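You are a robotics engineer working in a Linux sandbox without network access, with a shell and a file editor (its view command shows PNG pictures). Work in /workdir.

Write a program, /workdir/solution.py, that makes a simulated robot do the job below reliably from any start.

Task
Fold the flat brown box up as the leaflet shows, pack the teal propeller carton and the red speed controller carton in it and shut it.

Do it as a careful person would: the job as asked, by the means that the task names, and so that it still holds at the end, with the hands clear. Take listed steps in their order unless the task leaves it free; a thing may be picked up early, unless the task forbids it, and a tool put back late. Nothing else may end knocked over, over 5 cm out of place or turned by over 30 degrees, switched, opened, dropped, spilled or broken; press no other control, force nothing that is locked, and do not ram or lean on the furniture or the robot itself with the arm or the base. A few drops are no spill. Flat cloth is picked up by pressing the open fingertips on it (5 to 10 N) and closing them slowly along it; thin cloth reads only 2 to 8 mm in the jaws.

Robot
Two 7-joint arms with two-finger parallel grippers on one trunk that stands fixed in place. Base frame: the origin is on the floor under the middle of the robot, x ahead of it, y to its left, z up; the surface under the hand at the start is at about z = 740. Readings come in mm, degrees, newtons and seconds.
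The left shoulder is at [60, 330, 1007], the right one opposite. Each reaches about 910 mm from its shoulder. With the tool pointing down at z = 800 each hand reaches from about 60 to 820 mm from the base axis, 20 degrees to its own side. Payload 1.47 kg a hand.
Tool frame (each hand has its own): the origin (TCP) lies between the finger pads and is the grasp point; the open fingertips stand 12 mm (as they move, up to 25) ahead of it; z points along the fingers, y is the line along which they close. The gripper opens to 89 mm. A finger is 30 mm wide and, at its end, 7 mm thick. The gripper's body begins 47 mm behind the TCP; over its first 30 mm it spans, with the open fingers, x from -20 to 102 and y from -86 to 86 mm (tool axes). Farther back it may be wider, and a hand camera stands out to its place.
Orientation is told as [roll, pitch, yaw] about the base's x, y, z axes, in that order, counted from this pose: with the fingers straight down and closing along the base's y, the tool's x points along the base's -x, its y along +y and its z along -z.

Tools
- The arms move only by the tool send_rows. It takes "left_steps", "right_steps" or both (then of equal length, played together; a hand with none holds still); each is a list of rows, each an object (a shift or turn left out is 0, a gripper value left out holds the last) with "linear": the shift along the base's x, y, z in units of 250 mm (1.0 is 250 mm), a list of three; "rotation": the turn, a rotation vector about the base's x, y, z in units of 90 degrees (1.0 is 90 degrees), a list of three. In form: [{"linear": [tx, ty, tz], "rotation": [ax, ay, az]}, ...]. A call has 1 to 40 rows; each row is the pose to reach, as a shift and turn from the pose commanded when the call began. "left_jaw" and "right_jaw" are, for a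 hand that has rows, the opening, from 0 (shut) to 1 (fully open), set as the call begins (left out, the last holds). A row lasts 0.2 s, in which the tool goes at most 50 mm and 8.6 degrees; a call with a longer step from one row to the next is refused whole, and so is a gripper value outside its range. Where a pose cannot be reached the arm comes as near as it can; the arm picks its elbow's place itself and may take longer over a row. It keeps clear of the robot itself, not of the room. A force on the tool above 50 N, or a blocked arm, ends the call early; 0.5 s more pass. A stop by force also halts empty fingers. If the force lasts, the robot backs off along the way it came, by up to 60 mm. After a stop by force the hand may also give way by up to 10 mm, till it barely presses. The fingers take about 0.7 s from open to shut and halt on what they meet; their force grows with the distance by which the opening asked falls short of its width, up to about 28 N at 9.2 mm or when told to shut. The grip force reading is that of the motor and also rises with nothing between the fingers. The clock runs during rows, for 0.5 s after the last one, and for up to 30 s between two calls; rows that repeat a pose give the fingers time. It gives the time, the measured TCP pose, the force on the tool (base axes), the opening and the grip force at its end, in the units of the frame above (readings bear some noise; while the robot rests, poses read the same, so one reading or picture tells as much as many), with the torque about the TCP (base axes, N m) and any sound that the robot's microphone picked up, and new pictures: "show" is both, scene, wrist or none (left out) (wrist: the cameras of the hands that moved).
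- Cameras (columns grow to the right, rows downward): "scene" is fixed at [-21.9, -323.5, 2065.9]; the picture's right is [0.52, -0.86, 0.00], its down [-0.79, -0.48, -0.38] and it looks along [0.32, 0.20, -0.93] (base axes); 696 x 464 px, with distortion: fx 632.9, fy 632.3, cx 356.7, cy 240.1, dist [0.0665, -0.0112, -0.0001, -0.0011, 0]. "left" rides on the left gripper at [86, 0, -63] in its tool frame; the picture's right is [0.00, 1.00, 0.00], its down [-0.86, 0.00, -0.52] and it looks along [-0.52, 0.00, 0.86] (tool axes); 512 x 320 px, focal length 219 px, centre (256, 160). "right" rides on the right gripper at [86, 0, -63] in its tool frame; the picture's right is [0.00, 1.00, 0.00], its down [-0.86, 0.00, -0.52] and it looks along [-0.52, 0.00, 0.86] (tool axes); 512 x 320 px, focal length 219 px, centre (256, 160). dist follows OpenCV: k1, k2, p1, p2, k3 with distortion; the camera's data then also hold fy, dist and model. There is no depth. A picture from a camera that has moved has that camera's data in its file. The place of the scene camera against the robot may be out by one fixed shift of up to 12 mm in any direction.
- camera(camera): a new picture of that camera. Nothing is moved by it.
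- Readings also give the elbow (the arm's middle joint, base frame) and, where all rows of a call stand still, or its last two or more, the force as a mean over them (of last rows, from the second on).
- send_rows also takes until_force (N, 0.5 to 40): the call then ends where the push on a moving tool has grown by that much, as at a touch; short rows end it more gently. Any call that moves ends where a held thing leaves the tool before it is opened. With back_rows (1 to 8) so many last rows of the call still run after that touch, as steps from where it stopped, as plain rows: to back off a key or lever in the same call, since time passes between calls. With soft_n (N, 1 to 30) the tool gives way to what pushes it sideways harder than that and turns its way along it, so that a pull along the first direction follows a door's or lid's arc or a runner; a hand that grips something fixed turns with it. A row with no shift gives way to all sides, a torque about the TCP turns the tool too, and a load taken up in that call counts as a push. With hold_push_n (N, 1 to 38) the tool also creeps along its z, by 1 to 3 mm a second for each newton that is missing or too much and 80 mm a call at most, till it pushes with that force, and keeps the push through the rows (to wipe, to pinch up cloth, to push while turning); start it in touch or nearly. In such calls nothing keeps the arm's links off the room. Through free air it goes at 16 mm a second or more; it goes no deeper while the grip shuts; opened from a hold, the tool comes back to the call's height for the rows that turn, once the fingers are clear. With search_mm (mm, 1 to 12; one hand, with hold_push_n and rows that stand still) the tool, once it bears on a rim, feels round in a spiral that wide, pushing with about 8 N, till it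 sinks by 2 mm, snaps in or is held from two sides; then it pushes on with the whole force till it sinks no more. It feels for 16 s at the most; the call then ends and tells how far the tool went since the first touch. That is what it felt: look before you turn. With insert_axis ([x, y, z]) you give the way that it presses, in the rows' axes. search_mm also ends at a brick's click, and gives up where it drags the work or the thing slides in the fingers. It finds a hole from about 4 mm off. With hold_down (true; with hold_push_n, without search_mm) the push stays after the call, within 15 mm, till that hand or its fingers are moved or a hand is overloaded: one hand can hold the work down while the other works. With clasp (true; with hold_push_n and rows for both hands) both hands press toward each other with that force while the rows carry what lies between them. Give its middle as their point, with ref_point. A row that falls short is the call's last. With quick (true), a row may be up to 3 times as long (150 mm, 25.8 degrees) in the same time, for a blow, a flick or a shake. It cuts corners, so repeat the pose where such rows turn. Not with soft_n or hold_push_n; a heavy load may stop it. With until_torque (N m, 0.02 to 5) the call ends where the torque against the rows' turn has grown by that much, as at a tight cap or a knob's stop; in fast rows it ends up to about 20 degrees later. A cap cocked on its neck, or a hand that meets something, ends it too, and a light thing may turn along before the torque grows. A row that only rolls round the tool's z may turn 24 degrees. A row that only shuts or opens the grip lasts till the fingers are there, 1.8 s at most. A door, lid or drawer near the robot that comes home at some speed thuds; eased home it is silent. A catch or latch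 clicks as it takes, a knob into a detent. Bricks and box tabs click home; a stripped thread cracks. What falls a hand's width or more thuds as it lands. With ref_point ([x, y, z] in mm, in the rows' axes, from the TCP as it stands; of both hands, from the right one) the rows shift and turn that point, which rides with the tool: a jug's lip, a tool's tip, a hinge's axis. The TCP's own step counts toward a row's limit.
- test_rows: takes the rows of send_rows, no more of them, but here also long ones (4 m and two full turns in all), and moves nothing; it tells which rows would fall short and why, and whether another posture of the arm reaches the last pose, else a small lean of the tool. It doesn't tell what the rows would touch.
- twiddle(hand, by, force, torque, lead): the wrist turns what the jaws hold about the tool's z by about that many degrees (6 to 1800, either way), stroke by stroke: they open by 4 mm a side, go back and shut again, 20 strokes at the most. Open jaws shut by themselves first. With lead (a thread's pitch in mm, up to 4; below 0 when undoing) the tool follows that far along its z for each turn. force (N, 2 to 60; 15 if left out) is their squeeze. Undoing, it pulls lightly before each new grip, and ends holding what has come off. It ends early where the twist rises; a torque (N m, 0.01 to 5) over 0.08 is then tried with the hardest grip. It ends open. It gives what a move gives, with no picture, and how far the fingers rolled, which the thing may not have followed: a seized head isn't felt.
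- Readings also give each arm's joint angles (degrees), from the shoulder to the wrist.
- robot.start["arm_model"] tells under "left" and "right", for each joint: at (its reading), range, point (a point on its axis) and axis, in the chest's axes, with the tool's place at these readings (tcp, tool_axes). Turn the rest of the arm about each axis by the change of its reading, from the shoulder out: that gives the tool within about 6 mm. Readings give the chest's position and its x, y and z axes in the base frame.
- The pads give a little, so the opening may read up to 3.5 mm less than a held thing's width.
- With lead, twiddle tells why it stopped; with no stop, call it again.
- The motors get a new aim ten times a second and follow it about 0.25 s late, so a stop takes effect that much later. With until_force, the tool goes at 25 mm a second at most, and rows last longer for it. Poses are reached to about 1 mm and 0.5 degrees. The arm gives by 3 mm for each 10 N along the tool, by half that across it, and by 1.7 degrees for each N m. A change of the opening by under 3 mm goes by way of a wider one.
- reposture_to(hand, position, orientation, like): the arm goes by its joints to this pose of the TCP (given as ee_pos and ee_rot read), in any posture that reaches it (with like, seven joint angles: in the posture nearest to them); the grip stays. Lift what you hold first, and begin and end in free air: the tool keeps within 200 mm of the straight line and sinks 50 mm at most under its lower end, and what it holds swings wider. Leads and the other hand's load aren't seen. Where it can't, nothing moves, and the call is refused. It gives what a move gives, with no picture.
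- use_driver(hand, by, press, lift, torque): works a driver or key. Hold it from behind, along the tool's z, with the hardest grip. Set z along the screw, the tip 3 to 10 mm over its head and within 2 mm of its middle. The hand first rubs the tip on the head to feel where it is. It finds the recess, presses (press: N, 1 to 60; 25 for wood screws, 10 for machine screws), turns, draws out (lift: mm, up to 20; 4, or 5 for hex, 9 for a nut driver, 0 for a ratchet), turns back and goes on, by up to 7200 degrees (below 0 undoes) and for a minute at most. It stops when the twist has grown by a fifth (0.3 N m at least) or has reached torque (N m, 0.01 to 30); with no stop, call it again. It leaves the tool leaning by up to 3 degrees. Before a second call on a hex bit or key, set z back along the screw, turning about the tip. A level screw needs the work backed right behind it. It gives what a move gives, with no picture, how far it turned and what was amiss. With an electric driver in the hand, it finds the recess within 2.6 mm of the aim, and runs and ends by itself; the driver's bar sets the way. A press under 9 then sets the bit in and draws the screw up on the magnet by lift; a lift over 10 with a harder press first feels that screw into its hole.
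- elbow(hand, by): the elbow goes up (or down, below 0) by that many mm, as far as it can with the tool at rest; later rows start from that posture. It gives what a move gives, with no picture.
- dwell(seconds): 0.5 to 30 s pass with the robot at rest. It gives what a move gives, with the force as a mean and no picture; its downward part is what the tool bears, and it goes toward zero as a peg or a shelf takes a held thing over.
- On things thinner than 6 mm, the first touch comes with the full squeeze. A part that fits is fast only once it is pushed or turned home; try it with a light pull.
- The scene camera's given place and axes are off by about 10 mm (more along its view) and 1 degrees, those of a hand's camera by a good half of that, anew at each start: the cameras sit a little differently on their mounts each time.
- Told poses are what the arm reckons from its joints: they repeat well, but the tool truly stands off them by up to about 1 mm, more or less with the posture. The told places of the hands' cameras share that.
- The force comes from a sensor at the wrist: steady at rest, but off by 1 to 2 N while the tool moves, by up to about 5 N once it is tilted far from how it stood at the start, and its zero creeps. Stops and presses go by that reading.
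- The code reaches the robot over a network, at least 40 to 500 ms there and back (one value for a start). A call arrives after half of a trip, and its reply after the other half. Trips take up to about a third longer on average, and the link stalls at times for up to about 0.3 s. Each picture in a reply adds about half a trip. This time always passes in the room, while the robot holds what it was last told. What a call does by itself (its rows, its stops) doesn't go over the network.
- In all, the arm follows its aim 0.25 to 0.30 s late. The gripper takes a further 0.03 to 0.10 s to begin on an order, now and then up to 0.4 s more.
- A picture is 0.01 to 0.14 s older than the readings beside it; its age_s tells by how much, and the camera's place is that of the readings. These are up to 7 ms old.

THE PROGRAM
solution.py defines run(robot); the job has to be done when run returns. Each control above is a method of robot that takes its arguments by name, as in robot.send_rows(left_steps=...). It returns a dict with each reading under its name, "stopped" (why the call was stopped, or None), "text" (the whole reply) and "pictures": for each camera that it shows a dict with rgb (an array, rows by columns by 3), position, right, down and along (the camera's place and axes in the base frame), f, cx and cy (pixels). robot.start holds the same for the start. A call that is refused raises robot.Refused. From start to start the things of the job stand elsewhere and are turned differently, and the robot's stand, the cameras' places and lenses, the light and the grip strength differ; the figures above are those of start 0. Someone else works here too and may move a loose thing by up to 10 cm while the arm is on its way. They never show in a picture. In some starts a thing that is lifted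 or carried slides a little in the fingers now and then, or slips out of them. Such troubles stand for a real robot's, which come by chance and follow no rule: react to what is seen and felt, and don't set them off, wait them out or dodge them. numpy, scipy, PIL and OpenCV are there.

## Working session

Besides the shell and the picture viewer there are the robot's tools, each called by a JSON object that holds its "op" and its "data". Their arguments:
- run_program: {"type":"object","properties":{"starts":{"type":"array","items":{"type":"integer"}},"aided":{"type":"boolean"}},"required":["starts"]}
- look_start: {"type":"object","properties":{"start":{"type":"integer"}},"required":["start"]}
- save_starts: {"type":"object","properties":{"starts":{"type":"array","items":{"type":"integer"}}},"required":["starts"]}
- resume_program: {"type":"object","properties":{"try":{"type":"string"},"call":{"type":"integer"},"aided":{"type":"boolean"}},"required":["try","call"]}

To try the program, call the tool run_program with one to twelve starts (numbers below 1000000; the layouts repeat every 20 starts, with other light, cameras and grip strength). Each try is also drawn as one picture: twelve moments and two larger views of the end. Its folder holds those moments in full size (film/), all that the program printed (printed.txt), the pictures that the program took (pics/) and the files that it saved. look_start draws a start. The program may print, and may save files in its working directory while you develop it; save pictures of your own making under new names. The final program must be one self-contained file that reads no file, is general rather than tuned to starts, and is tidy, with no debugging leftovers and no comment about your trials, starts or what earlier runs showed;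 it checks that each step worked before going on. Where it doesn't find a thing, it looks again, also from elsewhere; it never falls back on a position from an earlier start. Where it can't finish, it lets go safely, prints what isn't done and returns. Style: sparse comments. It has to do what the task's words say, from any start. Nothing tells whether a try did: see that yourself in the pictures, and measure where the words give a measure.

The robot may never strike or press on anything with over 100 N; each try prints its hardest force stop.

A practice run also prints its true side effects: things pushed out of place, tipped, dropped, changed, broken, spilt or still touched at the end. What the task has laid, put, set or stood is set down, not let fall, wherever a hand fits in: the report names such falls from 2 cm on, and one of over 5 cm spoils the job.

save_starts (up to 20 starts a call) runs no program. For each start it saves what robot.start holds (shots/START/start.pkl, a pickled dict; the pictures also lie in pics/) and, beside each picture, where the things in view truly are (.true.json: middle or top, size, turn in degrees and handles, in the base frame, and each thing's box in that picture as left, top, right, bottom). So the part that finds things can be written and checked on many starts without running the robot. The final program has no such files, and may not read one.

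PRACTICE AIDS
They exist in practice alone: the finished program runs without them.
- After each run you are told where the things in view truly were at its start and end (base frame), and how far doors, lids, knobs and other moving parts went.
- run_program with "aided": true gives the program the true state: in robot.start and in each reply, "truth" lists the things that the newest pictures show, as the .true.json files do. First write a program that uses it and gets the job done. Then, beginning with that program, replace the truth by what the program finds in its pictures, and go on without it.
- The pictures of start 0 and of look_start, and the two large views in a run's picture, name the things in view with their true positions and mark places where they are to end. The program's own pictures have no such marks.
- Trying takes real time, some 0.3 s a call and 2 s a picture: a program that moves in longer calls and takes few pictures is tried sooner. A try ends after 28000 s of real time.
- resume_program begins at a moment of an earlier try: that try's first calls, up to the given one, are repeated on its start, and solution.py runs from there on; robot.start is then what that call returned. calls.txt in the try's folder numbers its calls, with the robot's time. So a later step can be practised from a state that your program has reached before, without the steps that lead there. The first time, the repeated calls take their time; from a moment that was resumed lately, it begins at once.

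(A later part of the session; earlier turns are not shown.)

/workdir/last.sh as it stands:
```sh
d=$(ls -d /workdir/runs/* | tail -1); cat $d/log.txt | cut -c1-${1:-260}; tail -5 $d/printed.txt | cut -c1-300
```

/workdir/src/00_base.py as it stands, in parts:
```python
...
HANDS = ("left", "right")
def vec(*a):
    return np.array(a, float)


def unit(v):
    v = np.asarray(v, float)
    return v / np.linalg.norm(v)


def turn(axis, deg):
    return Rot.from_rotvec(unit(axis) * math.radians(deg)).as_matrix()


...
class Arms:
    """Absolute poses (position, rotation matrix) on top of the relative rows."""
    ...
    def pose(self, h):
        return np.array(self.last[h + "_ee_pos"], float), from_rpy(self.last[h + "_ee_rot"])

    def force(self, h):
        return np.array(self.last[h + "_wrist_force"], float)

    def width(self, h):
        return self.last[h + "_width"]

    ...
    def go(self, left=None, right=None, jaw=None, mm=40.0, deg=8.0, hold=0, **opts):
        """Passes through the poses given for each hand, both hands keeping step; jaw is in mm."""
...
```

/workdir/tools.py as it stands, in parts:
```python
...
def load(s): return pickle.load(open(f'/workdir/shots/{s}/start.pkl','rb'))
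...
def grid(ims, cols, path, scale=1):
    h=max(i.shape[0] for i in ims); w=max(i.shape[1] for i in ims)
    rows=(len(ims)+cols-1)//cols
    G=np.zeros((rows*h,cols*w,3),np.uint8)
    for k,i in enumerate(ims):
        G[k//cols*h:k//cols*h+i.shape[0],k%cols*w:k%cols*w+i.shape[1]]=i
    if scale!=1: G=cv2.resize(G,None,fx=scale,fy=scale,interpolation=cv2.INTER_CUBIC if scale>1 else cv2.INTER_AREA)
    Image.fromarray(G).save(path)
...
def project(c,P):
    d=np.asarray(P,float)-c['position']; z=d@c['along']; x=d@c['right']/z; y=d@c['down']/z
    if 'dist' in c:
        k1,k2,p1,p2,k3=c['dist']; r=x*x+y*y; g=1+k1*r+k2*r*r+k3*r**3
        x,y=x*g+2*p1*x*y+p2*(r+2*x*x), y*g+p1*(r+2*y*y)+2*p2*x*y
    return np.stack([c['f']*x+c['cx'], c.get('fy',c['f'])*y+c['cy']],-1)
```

```bash
cd /workdir; python3 -c "
from tools import *
ims=[]
for s in range(20):
    d=load(s); c=d['pictures']['scene']
    Yy,Xx=np.meshgrid(np.arange(750,-750,-3.2),np.arange(1000,-50,-3.2))
    P=np.stack([Xx,Yy,0*Xx+740],-1); uv=project(c,P).astype(np.float32)
    im=cv2.remap(c['rgb'],uv[...,0],uv[...,1],cv2.INTER_LINEAR)
    im[(P-c['position'])@c['along']<100]=0
    for x in range(0,1000,200): cv2.line(im,(0,int((1000-x)/3.2)),(6,int((1000-x)/3.2)),(0,255,255))
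    for y in range(-600,700,200):
        for x in range(0,1000,200): cv2.circle(im,(int((750-y)/3.2),int((1000-x)/3.2)),1+(y==0),(0,255,255),-1)
    cv2.putText(im,str(s),(5,25),0,0.9,(0,255,0),2)
    ims.append(im)
grid(ims,4,'tmp/a.png',1)
"
```

```text
(no output)
```

View /workdir/tmp/a.png

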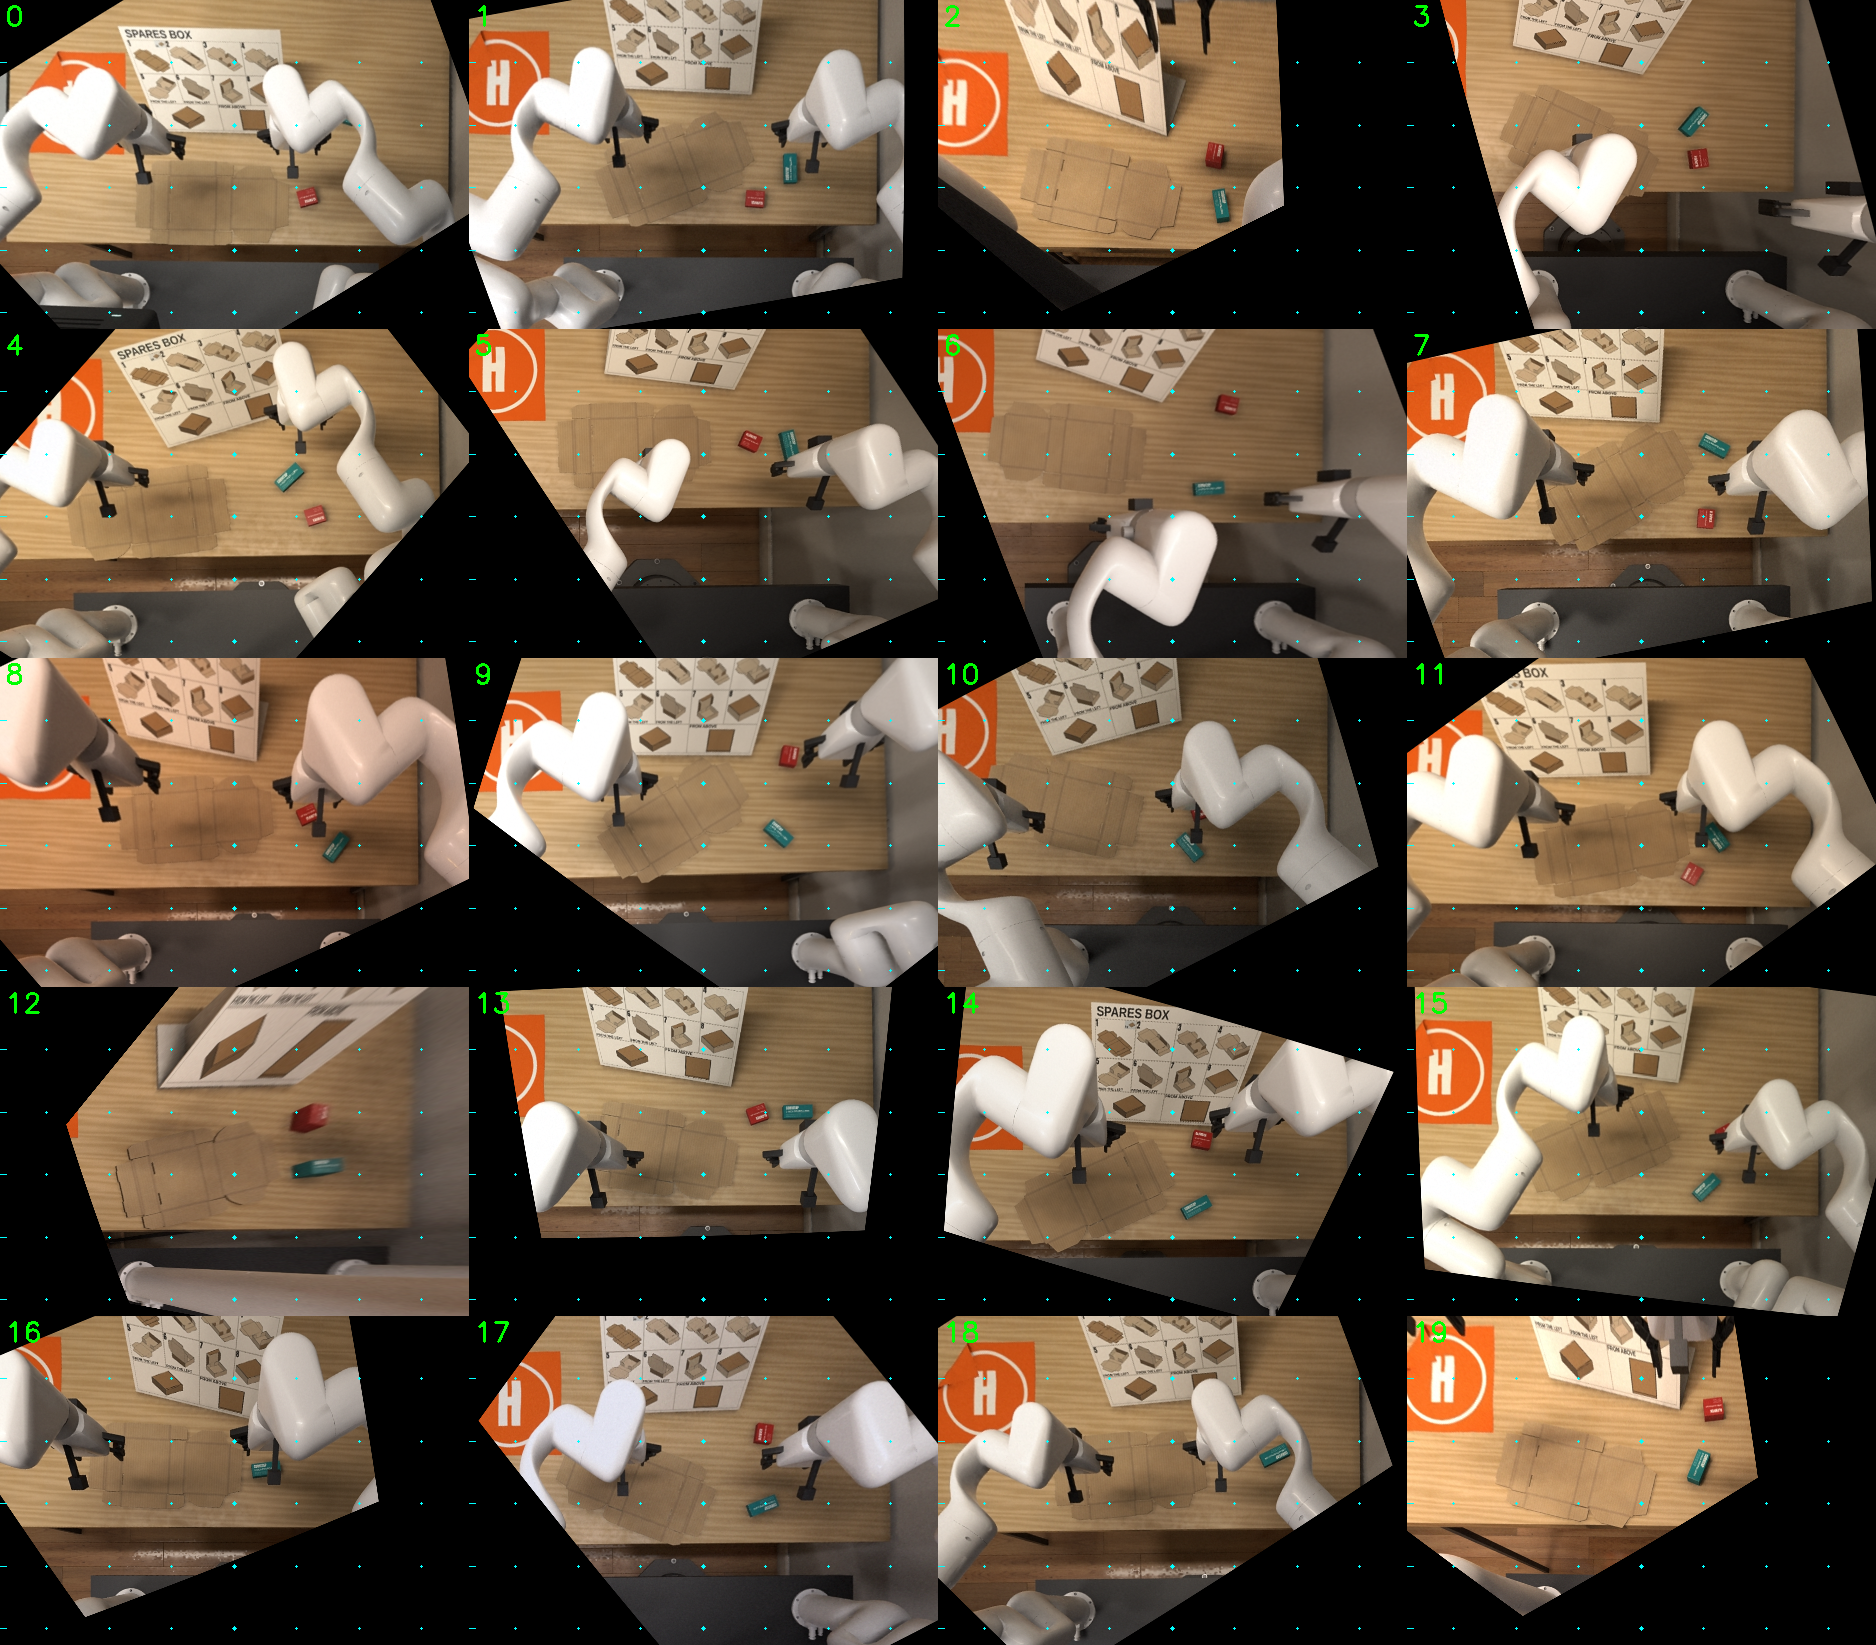

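```bash
cd /workdir; cat > src/20_fold.py <<'EOF'
class Unfinished(Exception):
    pass


def reach(jaw):
    """How far the fingertips stand ahead of the TCP at this opening."""
    return math.sqrt(55.0 ** 2 - (jaw / 2 - 9) ** 2) - 29.8


def attitude(cam, lean=(0, 0, 0)):
    """Fingers down, the camera toward cam, the wrist leant toward lean by its length in degrees."""
    x = unit([cam[0], cam[1], 0])
    R = np.column_stack([x, np.cross(-Z, x), -Z])
    deg = np.linalg.norm(lean)
    return turn(np.cross(Z, lean), deg) @ R if deg > 1e-6 else R


def split(h, R):
    """The inverse of attitude: the yaw within what this wrist can turn, and the lean."""
    axis = np.cross(Z, -R[:, 2])
    s = np.linalg.norm(axis)
    deg = math.degrees(math.atan2(s, -R[2, 2]))
    lean = np.cross(axis, Z) / s * deg if s > 1e-6 else np.zeros(3)
    x = (turn(axis, -deg) @ R if s > 1e-6 else R)[:, 0]
    low = -35 if h == "left" else -325
    return (math.degrees(math.atan2(-x[1], -x[0])) - low) % 360 + low, lean


def other(h):
    return "left" if h == "right" else "right"


class Frame:
    """The box's frame: u away from the robot, v toward the lid, z up from the bench."""

    def __init__(self, origin, v):
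        self.origin = np.array(origin, float)
        v = unit([v[0], v[1], 0])
        u = np.cross(v, Z)
        self.axes = np.column_stack([u if u[0] > 0 else -u, v, Z])

    def point(self, p):
        return self.origin + np.asarray(p, float) @ self.axes.T

    def way(self, d):
        return self.axes[:, :len(d)] @ np.asarray(d, float)

    def local(self, p):
        return (np.asarray(p, float) - self.origin) @ self.axes


class Job:
    def __init__(self, robot):
        self.robot = robot
        self.arms = Arms(robot)
        self.jaw = {h: self.arms.width(h) for h in HANDS}
        self.box = None

    # ---- moving ----

    def move(self, h, way=None, jaw=None, **opts):
        if jaw is not None:
            self.jaw[h] = jaw
        return self.arms.go(**{h: way}, jaw=None if jaw is None else {h: jaw}, **opts)

    def shifted(self, h, d):
        return self.arms.cmd[h][0] + d, self.arms.cmd[h][1]

    def route(self, h, goal, over):
        (p0, R0), (p1, R1) = self.arms.cmd[h], goal
        z = self.table + over
        a, b = vec(p0[0], p0[1], max(p0[2], z)), vec(p1[0], p1[1], max(p1[2], z))
        (y0, l0), (y1, l1) = split(h, R0), split(h, R1)
        n = max(1, math.ceil(abs(y1 - y0) / 45))
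        way = [(a, R0)]
        for s in np.arange(1, n + 1) / n:
            way.append((a + (b - a) * s, attitude(turn(Z, y0 + (y1 - y0) * s) @ -X, l0 + (l1 - l0) * s)))
        return way + [goal]

    def fly(self, h, goal, jaw=None, over=110, **opts):
        way = self.route(h, goal, over)
        if jaw is not None and abs(jaw - self.jaw[h]) > 1 and way[0][0][2] > self.arms.cmd[h][0][2] + 1:
            self.move(h, way.pop(0))
        why = self.move(h, way, jaw, **opts)
        if why or np.linalg.norm(self.arms.pose(h)[0] - goal[0]) > 6:
            raise Unfinished(f"the {h} hand did not get to its place ({why})")

    def tip(self, p, cam, lean=(0, 0), jaw=0.0, pad=None):
        """The pose with the fingertips' middle at p (box frame), or the tip of the pad on the side given."""
        R = attitude(self.box.way(cam), self.box.way(lean))
        q = self.box.point(p) - reach(jaw) * R[:, 2]
        if pad is not None:
            q -= np.sign(R[:, 1] @ self.box.way(pad)) * R[:, 1] * jaw / 2
        return q, R

    def felt(self, h):
        return self.arms.force(h) @ self.box.axes

    def side_of(self, h):
        """+1 for the hand at the lid's end, -1 for the hand at the front."""
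        return 1 if (self.box.axes[1, 1] > 0) == (h == "left") else -1

    def hand_at(self, end):
        return "left" if self.side_of("left") == end else "right"

    def park(self, h):
        y = 330 if h == "left" else -230
        self.fly(h, (vec(430, y, self.table + 200), attitude(X)), over=150)

    def hold(self, h, u, v, lean=30, push=30):
        at = lambda z: self.tip((u, v, z), (1, 0), (0, lean * self.side_of(h)))
        self.fly(h, at(14), jaw=0)
        if not self.move(h, at(-2), mm=2.5, until_force=3):
            raise Unfinished("the holding hand found no card")
        self.move(h, self.shifted(h, -4 * Z), mm=2)
        self.move(h, self.arms.cmd[h], hold=4, hold_push_n=push, hold_down=True)
        self.arms.cmd[h] = self.arms.pose(h)
        self.log("hold", h)

    def let_go(self, h):
        self.move(h, [self.shifted(h, 12 * Z), self.shifted(h, 100 * Z)], mm=25)

    # ---- folding ----

    def pry(self, h, hinge, out, length, cam, preload, angle):
        """Lifts a flat flap by pressing a pad on its edge, far enough to leave it standing off the bench."""
        hinge, out, jaw = vec(*hinge), vec(*out), 40.0
        at = lambda r, z: self.tip((*(hinge + out * r), z), cam, 7 * out, jaw, out)
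        where = lambda: self.box.local(self.arms.cmd[h][0]) - self.box.local(at(0, 0)[0])
        self.fly(h, at(length + 10, 9), jaw)
        self.move(h, at(length + 10, -2), mm=2, until_force=2)
        z = where()[2]
        self.log("bench", h, z)
        self.move(h, at(length - 12, z + 0.2), mm=2, until_force=3)
        edge = where()[:2] @ out
        self.log("edge", h, edge - length)
        give = preload * 0.6
        self.move(h, at(edge - give, z + 0.2), mm=2, hold=1)
        self.log("preload", h)
        arc = [at(edge - length + (length - give - t / 25) * math.cos(math.radians(t)) - (0 if t > 90 else 0),
                  z + length * math.sin(math.radians(t)) - (give * t / 90) * math.sin(math.radians(t)))
               for t in np.linspace(0, angle, 6)[1:]]
        self.move(h, arc, mm=14)
        self.log("pried", h)
        return edge - length

    def sweep(self, h, hinge, out, length, cam, to, grip=38, low=6, lean=(0, 0), tilt=35):
        """Gets a pad under a flap that stands off the bench and turns it to this angle."""
        hinge, out, jaw = vec(*hinge), vec(*out), 40.0
        at = lambda r, z, t: self.tip((*(hinge + out * r), z), cam, t * out + lean, jaw, out)

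        def on(deg):
            c, s = math.cos(math.radians(deg)), math.sin(math.radians(deg))
            t = np.interp(deg, (50, 110), (tilt, 12))
            return at(grip * c + 1.5 * s, 1.5 + grip * s - 1.5 * c + (1.5 if deg > 90 else 0), t)

        z = self.box.local(self.arms.cmd[h][0])[2] - reach(jaw)
        self.move(h, [at(length + 8, z, 15), at(length + 8, low, tilt)], mm=15)
        self.log("under", h)
        degs = list(np.arange(30, to, 15)) + [to]
        self.move(h, [on(d) for d in degs], mm=7, hold=2)
        self.log("swept", h)
        self.move(h, [on(d) for d in degs[::-1] if d >= 70], mm=10)
        self.log("back", h)

    def side(self, h, s):
        v = -10 * self.side_of(other(h))
        cam = (0, self.side_of(h))
        off = self.pry(h, (s * 86.5, v), (s, 0), 49.5, cam, 9, 50)
        self.box.origin += self.box.way((s * off, 0))
        self.sweep(h, (s * 86.5, 3 * v), (s, 0), 49.5, cam, 152, lean=(0, 0))

    def ear(self, h, s):
        e = self.side_of(h)
        at = lambda du, dv, z=16, jaw=0: self.tip((s * (86.5 + du), e * (73.3 + dv), z), (0, e), jaw=jaw)
        self.fly(h, at(52, 32), 0)
        self.move(h, [at(0, 36), at(-12, 34)], mm=10)
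        self.log("ear1", h)
        self.move(h, at(-10, 26, jaw=60), jaw=60, hold=2)
        self.log("ear2", h)
        self.move(h, [at(-10, -5, jaw=60), at(-3, -32, jaw=60)], mm=8)
        self.log("ear3", h)
        self.move(h, at(-1.5, -32, jaw=10), jaw=0, hold=5)
        self.log("ear4", h, self.arms.width(h))
        self.move(h, at(-10, -30, jaw=60), jaw=60, hold=2)
        self.move(h, at(-10, -30, 80, jaw=60), mm=20)
        self.log("ear5", h)

    def drag(self, goal):
        h = "left"
        cam = (0, self.side_of(h))
        at = lambda z: self.tip((0, 0, z), cam, jaw=80)
        self.fly(h, at(12), 80)
        self.move(h, at(-2), mm=2.5, until_force=3)
        self.move(h, self.arms.cmd[h], hold=2, hold_push_n=10)
        z = self.box.local(self.arms.pose(h)[0])[2] - reach(80)
        self.arms.cmd[h] = at(z)
        self.box = goal
        self.move(h, at(z), mm=15, deg=3, hold_push_n=10)
        self.log("dragged", h)
        self.arms.cmd[h] = self.arms.pose(h)
        self.let_go(h)
EOF
cat > src/dbg.py <<'EOF'
SHORT={'left side':'sL','right side':'sR','left front ear':'efL','right front ear':'efR','left back ear':'ebL','right back ear':'ebR','front wall':'fw','wall top':'top','inner wall':'in','back wall':'bw','lid':'lid','left lid wing':'wL','right lid wing':'wR','lid flap':'flap'}
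def things(r): return {t['name'].replace('flat brown box ',''):t for t in r.get('truth',[])}
def angles(r):
    T=things(r); return ' '.join(f"{s}={T[k]['now']:.0f}" for k,s in SHORT.items() if k in T and abs(T[k]['now'])>=1)
def true_frame(r):
    T=things(r); b=T['flat brown box']; c=vec(*b['centre']); c[2]=740
    return Frame(c,turn(Z,b['yaw'])@Y)
def notes(r): return [l[:170] for l in r['text'].split('\n') if any(w in l for w in ('short','leant','sound','click','heard'))]
def f1(v): return '['+' '.join(f'{x:.1f}' for x in v)+']'
def _log(self,tag,h,*more):
    r=self.arms.last; p,R=self.arms.pose(h); b=things(r).get('flat brown box')
    n=getattr(self.robot,'_n','')
    print(f"{r['t']:.0f}s",tag,h[0],*[f'{m:.1f}' if isinstance(m,float) else m for m in more],(r['stopped'] or '')[:7],f1(self.box.local(p+reach(self.arms.width(h))*R[:,2])),'F',f1(self.felt(h)),angles(r),
          *((f1(self.box.local(b['centre'])[:2]),round((b['yaw']-math.degrees(math.atan2(-self.box.axes[0,1],self.box.axes[1,1]))+180)%360-180),b['tilt'] or '') if b else ()),*notes(r))
Job.log=_log
def true_locate(self):
    r=self.robot.camera(camera='scene'); self.box=true_frame(r)
def quiet(f):
    import io,contextlib,traceback
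    def g(robot):
        buf=io.StringIO()
        try:
            with contextlib.redirect_stdout(buf):
                try: f(robot)
                except Exception: print(traceback.format_exc()[-700:])
        finally:
            open("log.txt","w").write(buf.getvalue())
    return g
EOF
cat > src/exp.py <<'EOF'
@quiet
def run(robot):
    j=Job(robot); j.table=740.; true_locate(j)
    j.park('right')
    j.drag(Frame((480,200,740),-Y))
    j.park('left'); true_locate(j)
    j.hold('right',0,22); true_locate(j)
    j.side('left',-1)
    j.side('left',1)
    true_locate(j)
    j.ear('left',-1)
    j.ear('left',1)
    robot.camera(camera='scene')
EOF
cat > build.sh <<'EOF'
cd /workdir; cat src/00_base.py <(echo; echo) src/20_fold.py <(echo; echo) src/dbg.py src/exp.py > solution.py; python3 -m py_compile solution.py
EOF
bash build.sh
```

```text
(no output)
```

{"op": "run_program", "data": {"starts": [13], "aided": true}}

```text
start 13: the program ran to its end; ended at 117 s after 50 calls; force stops 0; side effects: spares box is still touched; picture: runs/014_start13/film.png
truly, at the start (base frame, mm): flat brown box middle [502.0, 211.0, 741.0], turned 170.0 degrees; teal propeller carton middle [611.0, -291.0, 750.0], turned -89.0 degrees; flat brown box inside top [502.0, 209.0, 743.0], turned 170.0 degrees; red speed controller carton middle [605.0, -165.0, 750.0], turned 109.0 degrees; flat brown box right side middle [392.0, 230.0, 741.0], turned to 0.0 degrees (shut 90.0, open 0.0); flat brown box right back ear middle [375.0, 130.0, 741.0], turned to 0.0 degrees (shut 90.0, open 0.0); flat brown box back wall middle [484.0, 111.0, 741.0], turned to -0.0 degrees (shut 90.0, open 0.0); flat brown box right front ear middle [410.0, 331.0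, 741.0], turned to -0.0 degrees (shut 90.0, open 0.0); flat brown box lid flap middle [452.0, -74.0, 741.0], turned to 0.0 degrees (shut 90.0, open 0.0); flat brown box front wall middle [519.0, 310.0, 741.0], turned to -0.0 degrees (shut 90.0, open 0.0); flat brown box wall top middle [524.0, 338.0, 741.0], turned to -0.0 degrees (shut 90.0, open 0.0); flat brown box right lid wing middle [368.0, 30.0, 741.0], turned to 0.0 degrees (shut 90.0, open 0.0); flat brown box inner wall middle [529.0, 365.0, 741.0], turned to 0.0 degrees (shut 90.0, open 0.0); flat brown box lid middle [468.0, 16.0, 741.0], turned to 0.0 degrees (shut 90.0, open 0.0); flat brown box left side middle [611.0, 191.0, 741.0], turned to 0.0 degrees (shut 90.0, open 0.0); flat brown box left back ear middle [594.0, 92.0, 741.0], turned to 0.0 degrees (shut 90.0, open 0.0)
truly, at the end (base frame, mm): flat brown box middle [497.0, 218.0, 741.0], turned 173.0 degrees; teal propeller carton middle [611.0, -291.0, 750.0], turned -89.0 degrees; flat brown box inside top [497.0, 216.0, 743.0], turned 173.0 degrees; red speed controller carton middle [605.0, -165.0, 750.0], turned 109.0 degrees; flat brown box back wall middle [485.0, 118.0, 741.0], turned to 0.2 degrees (shut 90.0, open 0.0); flat brown box left side middle [607.0, 204.0, 741.0], turned to 0.1 degrees (shut 90.0, open 0.0); flat brown box right side middle [387.0, 232.0, 742.0], turned to 0.2 degrees (shut 90.0, open 0.0); flat brown box left front ear middle [620.0, 306.0, 742.0], turned to -0.0 degrees (shut 90.0, open 0.0); flat brown box left back ear middle [595.0, 104.0, 742.0], turned to 0.2 degrees (shut 90.0, open 0.0); flat brown box right back ear middle [375.0, 132.0, 742.0], turned to 0.2 degrees (shut 90.0, open 0.0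); flat brown box front wall middle [510.0, 319.0, 742.0], turned to 0.0 degrees (shut 90.0, open 0.0); flat brown box wall top middle [513.0, 346.0, 742.0], turned to -0.0 degrees (shut 90.0, open 0.0); flat brown box lid middle [473.0, 22.0, 742.0], turned to -0.2 degrees (shut 90.0, open 0.0); flat brown box inner wall middle [516.0, 373.0, 742.0], turned to -0.0 degrees (shut 90.0, open 0.0); flat brown box right front ear middle [400.0, 333.0, 742.0], turned to -0.0 degrees (shut 90.0, open 0.0); flat brown box left lid wing middle [572.0, 7.0, 742.0], turned to 0.0 degrees (shut 90.0, open 0.0)
truly, parts that move: flat brown box right side turns from 90 (shut) to 0 (open) degrees: 0 at the start, 0 to 0.2 on the way, 0.2 at the end; flat brown box right back ear turns from 90 (shut) to 0 (open) degrees: 0 at the start, 0 to 0.2 on the way, 0.2 at the end; flat brown box back wall turns from 90 (shut) to 0 (open) degrees: -0 at the start, -0 to 0.2 on the way, 0.2 at the end; flat brown box right front ear turns from 90 (shut) to 0 (open) degrees: -0 at the start, -0 to -0 on the way, -0 at the end; flat brown box lid flap turns from 90 (shut) to 0 (open) degrees: 0 at the start, 0 to 0 on the way, -0 at the end; flat brown box front wall turns from 90 (shut) to 0 (open) degrees: -0 at the start, -0 to -0 on the way, 0 at the end; flat brown box wall top turns from 90 (shut) to 0 (open) degrees: -0 at the start, -0 to -0 on the way, -0 at the end; flat brown box right lid wing turns from 90 (shut) to 0 (open) degrees: 0 at the start, 0 to 0 on the way, 0 at the end
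```

```bash
cd /workdir; bash last.sh 250
```

```text
22s dragged l  [3.6 0.4 2.6] F [2.1 -1.2 8.5]  [11.0 -4.0] -7 
38s hold r  [4.3 11.3 3.3] F [-2.8 7.9 23.8]  [3.7 -10.5] 0 
45s bench l 0.7 stopped [-128.4 -9.4 3.1] F [0.4 -0.1 0.2]  [0.7 -2.1] 0 
46s edge l 10.0 stopped [-128.3 -9.2 3.2] F [0.3 -0.1 0.3]  [0.7 -2.1] 0 
48s preload l  [-122.4 -9.9 3.5] F [0.1 -0.0 0.2]  [0.7 -2.1] 0 
51s pried l  [-104.9 -10.6 38.1] F [0.2 -0.1 0.3]  [0.7 -2.1] 0 
55s under l  [-128.8 -30.5 16.5] F [0.6 -0.4 0.7]  [10.7 -2.1] 0 
60s swept l  [-35.7 -30.6 25.4] F [0.1 -0.0 0.3]  [11.7 -2.2] 0 
63s back l  [-81.3 -30.2 45.7] F [0.1 -0.0 0.5]  [11.6 -3.2] 0 
68s bench l 3.7 stopped [125.3 -9.7 6.1] F [0.1 0.1 -0.4]  [11.6 -3.2] 0 
71s edge l -12.0  [103.3 -10.8 6.1] F [0.8 -0.6 1.1]  [11.6 -3.2] 0 
73s preload l  [97.8 -10.3 6.3] F [0.3 0.9 0.9]  [11.6 -3.2] 0 
74s pried l  [80.8 -10.9 41.7] F [0.0 0.0 0.1]  [11.6 -3.2] 0 
77s under l  [126.3 -30.2 17.9] F [0.7 -0.2 -0.3]  [23.6 -3.2] 0 
82s swept l  [32.8 -30.2 26.0] F [0.5 0.0 0.0]  [23.6 -3.2] 0 
85s back l  [78.6 -30.5 46.2] F [0.4 0.1 -0.3]  [23.6 -3.2] 0 
92s ear1 l  [-75.9 -108.0 15.5] F [0.2 0.2 0.1]  [0.0 0.0] 0 
93s ear2 l  [-78.1 -99.9 15.4] F [0.2 0.2 -0.1]  [0.0 0.0] 0 
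96s ear3 l  [-84.9 -41.8 15.9] F [0.2 0.3 0.2]  [-0.1 -1.0] 0 
98s ear4 l 0.0  [-86.1 -41.8 16.4] F [0.1 -0.0 0.0]  [-0.1 -1.0] 0 
101s ear5 l  [-77.7 -43.6 80.1] F [-0.1 0.4 -0.5]  [-0.1 -1.0] 0 
107s ear1 l  [73.6 -107.6 15.7] F [0.1 -0.1 0.1]  [-0.1 -1.0] 0 
108s ear2 l  [75.0 -99.8 15.9] F [0.1 0.3 -0.3]  [-0.1 -1.0] 0 
111s ear3 l  [82.1 -41.6 15.9] F [0.2 0.1 0.2]  [-0.1 -1.0] 0 
113s ear4 l 0.0  [84.1 -41.4 16.4] F [0.1 -0.1 -0.3]  [-0.1 -1.0] 0 
116s ear5 l  [75.8 -43.5 80.2] F [0.5 -0.3 -0.2]  [-0.1 -1.0] 0 
```

```bash
cd /workdir; ls; cat build.sh last.sh; cat src/00_base.py; cat src/20_fold.py
```

```text
__pycache__
build.sh
last.sh
pics
runs
shots
solution.py
src
start0
tmp
tools.py
cd /workdir; cat src/00_base.py <(echo; echo) src/20_fold.py <(echo; echo) src/dbg.py src/exp.py > solution.py; python3 -m py_compile solution.py
d=$(ls -d /workdir/runs/* | tail -1); cat $d/log.txt | cut -c1-${1:-260}; tail -5 $d/printed.txt | cut -c1-300
import math
import re
import numpy as np
import cv2
from scipy.spatial.transform import Rotation as Rot

DOWN = np.diag([-1.0, 1.0, -1.0])
X, Y, Z = np.eye(3)
HANDS = ("left", "right")


def vec(*a):
    return np.array(a, float)


def unit(v):
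    v = np.asarray(v, float)
    return v / np.linalg.norm(v)


def turn(axis, deg):
    return Rot.from_rotvec(unit(axis) * math.radians(deg)).as_matrix()


def rotvec(R):
    return np.degrees(Rot.from_matrix(R).as_rotvec())


def from_rpy(rpy):
    return Rot.from_euler("xyz", rpy, degrees=True).as_matrix() @ DOWN


def to_rpy(R):
    return Rot.from_matrix(R @ DOWN).as_euler("xyz", degrees=True)


def blend(a, b, s):
    w = Rot.from_matrix(b[1] @ a[1].T).as_rotvec()
    return a[0] + (b[0] - a[0]) * s, Rot.from_rotvec(w * s).as_matrix() @ a[1]


class Arms:
    """Absolute poses (position, rotation matrix) on top of the relative rows."""

    def __init__(self, robot):
        self.robot = robot
        self.last = robot.start
        self.cmd = {h: self.pose(h) for h in HANDS}

    def pose(self, h):
        return np.array(self.last[h + "_ee_pos"], float), from_rpy(self.last[h + "_ee_rot"])

    def force(self, h):
        return np.array(self.last[h + "_wrist_force"], float)

    def width(self, h):
        return self.last[h + "_width"]

    def rows(self, h, poses):
        p0, R0 = self.cmd[h]
        return [{"linear": ((p - p0) / 250).tolist(), "rotation": (rotvec(R @ R0.T) / 90).tolist()} for p, R in poses]

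    def go(self, left=None, right=None, jaw=None, mm=40.0, deg=8.0, hold=0, **opts):
        """Passes through the poses given for each hand, both hands keeping step; jaw is in mm."""
        ways = {h: w if isinstance(w, list) else [w] for h, w in (("left", left), ("right", right)) if w is not None}
        for h in jaw or {}:
            ways.setdefault(h, [self.cmd[h]])
        legs = max(len(w) for w in ways.values())
        ways = {h: [self.cmd[h]] + w + w[-1:] * (legs - len(w)) for h, w in ways.items()}
        path = {h: [] for h in ways}
        for i in range(legs):
            n = max(max(np.linalg.norm(w[i + 1][0] - w[i][0]) / mm,
                        np.linalg.norm(rotvec(w[i + 1][1] @ w[i][1].T)) / deg) for w in ways.values())
            n = max(1, math.ceil(n - 1e-6))
            for h, w in ways.items():
                path[h] += [blend(w[i], w[i + 1], k / n) for k in range(1, n + 1)]
        for h in path:
            path[h] += path[h][-1:] * hold
        while any(path.values()):
            n = 40
            for h, p in path.items():
                far = [k for k, q in enumerate(p[:n]) if np.linalg.norm(rotvec(q[1] @ self.cmd[h][1].T)) > 150]
                n = min([n] + far)
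            args = {h + "_steps": self.rows(h, p[:n]) for h, p in path.items()}
            args.update({h + "_jaw": float(np.clip(w / 89.0, 0, 1)) for h, w in (jaw or {}).items()})
            self.last = self.robot.send_rows(**args, **opts)
            for h in path:
                self.cmd[h] = self.reached(h, path[h][:n])
                path[h] = path[h][n:]
            if self.last["stopped"]:
                break
        return self.last["stopped"]

    def reached(self, h, rows):
        why = self.last["stopped"]
        if not why:
            return rows[-1]
        row = re.search(r"row (\d+)", why)
        if not row or "on the row's line" not in why:
            return self.pose(h)
        rows = [self.cmd[h]] + rows[:int(row.group(1))]
        fine = [blend(a, b, s) for a, b in zip(rows[-5:], rows[-5:][1:]) for s in np.linspace(0, 1, 21)]
        return min(fine, key=lambda q: np.linalg.norm(q[0] - self.pose(h)[0]))

    def look(self, cam):
        return self.robot.camera(camera=cam)["pictures"][cam]
class Unfinished(Exception):
    pass


def reach(jaw):
    """How far the fingertips stand ahead of the TCP at this opening."""
    return math.sqrt(55.0 ** 2 - (jaw / 2 - 9) ** 2) - 29.8


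def attitude(cam, lean=(0, 0, 0)):
    """Fingers down, the camera toward cam, the wrist leant toward lean by its length in degrees."""
    x = unit([cam[0], cam[1], 0])
    R = np.column_stack([x, np.cross(-Z, x), -Z])
    deg = np.linalg.norm(lean)
    return turn(np.cross(Z, lean), deg) @ R if deg > 1e-6 else R


def split(h, R):
    """The inverse of attitude: the yaw within what this wrist can turn, and the lean."""
    axis = np.cross(Z, -R[:, 2])
    s = np.linalg.norm(axis)
    deg = math.degrees(math.atan2(s, -R[2, 2]))
    lean = np.cross(axis, Z) / s * deg if s > 1e-6 else np.zeros(3)
    x = (turn(axis, -deg) @ R if s > 1e-6 else R)[:, 0]
    low = -35 if h == "left" else -325
    return (math.degrees(math.atan2(-x[1], -x[0])) - low) % 360 + low, lean


def other(h):
    return "left" if h == "right" else "right"


class Frame:
    """The box's frame: u away from the robot, v toward the lid, z up from the bench."""

    def __init__(self, origin, v):
        self.origin = np.array(origin, float)
        v = unit([v[0], v[1], 0])
        u = np.cross(v, Z)
        self.axes = np.column_stack([u if u[0] > 0 else -u, v, Z])

    def point(self, p):
        return self.origin + np.asarray(p, float) @ self.axes.T

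    def way(self, d):
        return self.axes[:, :len(d)] @ np.asarray(d, float)

    def local(self, p):
        return (np.asarray(p, float) - self.origin) @ self.axes


class Job:
    def __init__(self, robot):
        self.robot = robot
        self.arms = Arms(robot)
        self.jaw = {h: self.arms.width(h) for h in HANDS}
        self.box = None

    # ---- moving ----

    def move(self, h, way=None, jaw=None, **opts):
        if jaw is not None:
            self.jaw[h] = jaw
        return self.arms.go(**{h: way}, jaw=None if jaw is None else {h: jaw}, **opts)

    def shifted(self, h, d):
        return self.arms.cmd[h][0] + d, self.arms.cmd[h][1]

    def route(self, h, goal, over):
        (p0, R0), (p1, R1) = self.arms.cmd[h], goal
        z = self.table + over
        a, b = vec(p0[0], p0[1], max(p0[2], z)), vec(p1[0], p1[1], max(p1[2], z))
        (y0, l0), (y1, l1) = split(h, R0), split(h, R1)
        n = max(1, math.ceil(abs(y1 - y0) / 45))
        way = [(a, R0)]
        for s in np.arange(1, n + 1) / n:
            way.append((a + (b - a) * s, attitude(turn(Z, y0 + (y1 - y0) * s) @ -X, l0 + (l1 - l0) * s)))
        return way + [goal]

    def fly(self, h, goal, jaw=None, over=110, **opts):
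        way = self.route(h, goal, over)
        if jaw is not None and abs(jaw - self.jaw[h]) > 1 and way[0][0][2] > self.arms.cmd[h][0][2] + 1:
            self.move(h, way.pop(0))
        why = self.move(h, way, jaw, **opts)
        if why or np.linalg.norm(self.arms.pose(h)[0] - goal[0]) > 6:
            raise Unfinished(f"the {h} hand did not get to its place ({why})")

    def tip(self, p, cam, lean=(0, 0), jaw=0.0, pad=None):
        """The pose with the fingertips' middle at p (box frame), or the tip of the pad on the side given."""
        R = attitude(self.box.way(cam), self.box.way(lean))
        q = self.box.point(p) - reach(jaw) * R[:, 2]
        if pad is not None:
            q -= np.sign(R[:, 1] @ self.box.way(pad)) * R[:, 1] * jaw / 2
        return q, R

    def felt(self, h):
        return self.arms.force(h) @ self.box.axes

    def side_of(self, h):
        """+1 for the hand at the lid's end, -1 for the hand at the front."""
        return 1 if (self.box.axes[1, 1] > 0) == (h == "left") else -1

    def hand_at(self, end):
        return "left" if self.side_of("left") == end else "right"

    def park(self, h):
        y = 330 if h == "left" else -230
        self.fly(h, (vec(430, y, self.table + 200), attitude(X)), over=150)

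    def hold(self, h, u, v, lean=30, push=30):
        at = lambda z: self.tip((u, v, z), (1, 0), (0, lean * self.side_of(h)))
        self.fly(h, at(14), jaw=0)
        if not self.move(h, at(-2), mm=2.5, until_force=3):
            raise Unfinished("the holding hand found no card")
        self.move(h, self.shifted(h, -4 * Z), mm=2)
        self.move(h, self.arms.cmd[h], hold=4, hold_push_n=push, hold_down=True)
        self.arms.cmd[h] = self.arms.pose(h)
        self.log("hold", h)

    def let_go(self, h):
        self.move(h, [self.shifted(h, 12 * Z), self.shifted(h, 100 * Z)], mm=25)

    # ---- folding ----

    def pry(self, h, hinge, out, length, cam, preload, angle):
        """Lifts a flat flap by pressing a pad on its edge, far enough to leave it standing off the bench."""
        hinge, out, jaw = vec(*hinge), vec(*out), 40.0
        at = lambda r, z: self.tip((*(hinge + out * r), z), cam, 7 * out, jaw, out)
        where = lambda: self.box.local(self.arms.cmd[h][0]) - self.box.local(at(0, 0)[0])
        self.fly(h, at(length + 10, 9), jaw)
        self.move(h, at(length + 10, -2), mm=2, until_force=2)
        z = where()[2]
        self.log("bench", h, z)
        self.move(h, at(length - 12, z + 0.2), mm=2, until_force=3)
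        edge = where()[:2] @ out
        self.log("edge", h, edge - length)
        give = preload * 0.6
        self.move(h, at(edge - give, z + 0.2), mm=2, hold=1)
        self.log("preload", h)
        arc = [at(edge - length + (length - give - t / 25) * math.cos(math.radians(t)) - (0 if t > 90 else 0),
                  z + length * math.sin(math.radians(t)) - (give * t / 90) * math.sin(math.radians(t)))
               for t in np.linspace(0, angle, 6)[1:]]
        self.move(h, arc, mm=14)
        self.log("pried", h)
        return edge - length

    def sweep(self, h, hinge, out, length, cam, to, grip=38, low=6, lean=(0, 0), tilt=35):
        """Gets a pad under a flap that stands off the bench and turns it to this angle."""
        hinge, out, jaw = vec(*hinge), vec(*out), 40.0
        at = lambda r, z, t: self.tip((*(hinge + out * r), z), cam, t * out + lean, jaw, out)

        def on(deg):
            c, s = math.cos(math.radians(deg)), math.sin(math.radians(deg))
            t = np.interp(deg, (50, 110), (tilt, 12))
            return at(grip * c + 1.5 * s, 1.5 + grip * s - 1.5 * c + (1.5 if deg > 90 else 0), t)

        z = self.box.local(self.arms.cmd[h][0])[2] - reach(jaw)
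        self.move(h, [at(length + 8, z, 15), at(length + 8, low, tilt)], mm=15)
        self.log("under", h)
        degs = list(np.arange(30, to, 15)) + [to]
        self.move(h, [on(d) for d in degs], mm=7, hold=2)
        self.log("swept", h)
        self.move(h, [on(d) for d in degs[::-1] if d >= 70], mm=10)
        self.log("back", h)

    def side(self, h, s):
        v = -10 * self.side_of(other(h))
        cam = (0, self.side_of(h))
        off = self.pry(h, (s * 86.5, v), (s, 0), 49.5, cam, 9, 50)
        self.box.origin += self.box.way((s * off, 0))
        self.sweep(h, (s * 86.5, 3 * v), (s, 0), 49.5, cam, 152, lean=(0, 0))

    def ear(self, h, s):
        e = self.side_of(h)
        at = lambda du, dv, z=16, jaw=0: self.tip((s * (86.5 + du), e * (73.3 + dv), z), (0, e), jaw=jaw)
        self.fly(h, at(52, 32), 0)
        self.move(h, [at(0, 36), at(-12, 34)], mm=10)
        self.log("ear1", h)
        self.move(h, at(-10, 26, jaw=60), jaw=60, hold=2)
        self.log("ear2", h)
        self.move(h, [at(-10, -5, jaw=60), at(-3, -32, jaw=60)], mm=8)
        self.log("ear3", h)
        self.move(h, at(-1.5, -32, jaw=10), jaw=0, hold=5)
        self.log("ear4", h, self.arms.width(h))
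        self.move(h, at(-10, -30, jaw=60), jaw=60, hold=2)
        self.move(h, at(-10, -30, 80, jaw=60), mm=20)
        self.log("ear5", h)

    def drag(self, goal):
        h = "left"
        cam = (0, self.side_of(h))
        at = lambda z: self.tip((0, 0, z), cam, jaw=80)
        self.fly(h, at(12), 80)
        self.move(h, at(-2), mm=2.5, until_force=3)
        self.move(h, self.arms.cmd[h], hold=2, hold_push_n=10)
        z = self.box.local(self.arms.pose(h)[0])[2] - reach(80)
        self.arms.cmd[h] = at(z)
        self.box = goal
        self.move(h, at(z), mm=15, deg=3, hold_push_n=10)
        self.log("dragged", h)
        self.arms.cmd[h] = self.arms.pose(h)
        self.let_go(h)
```

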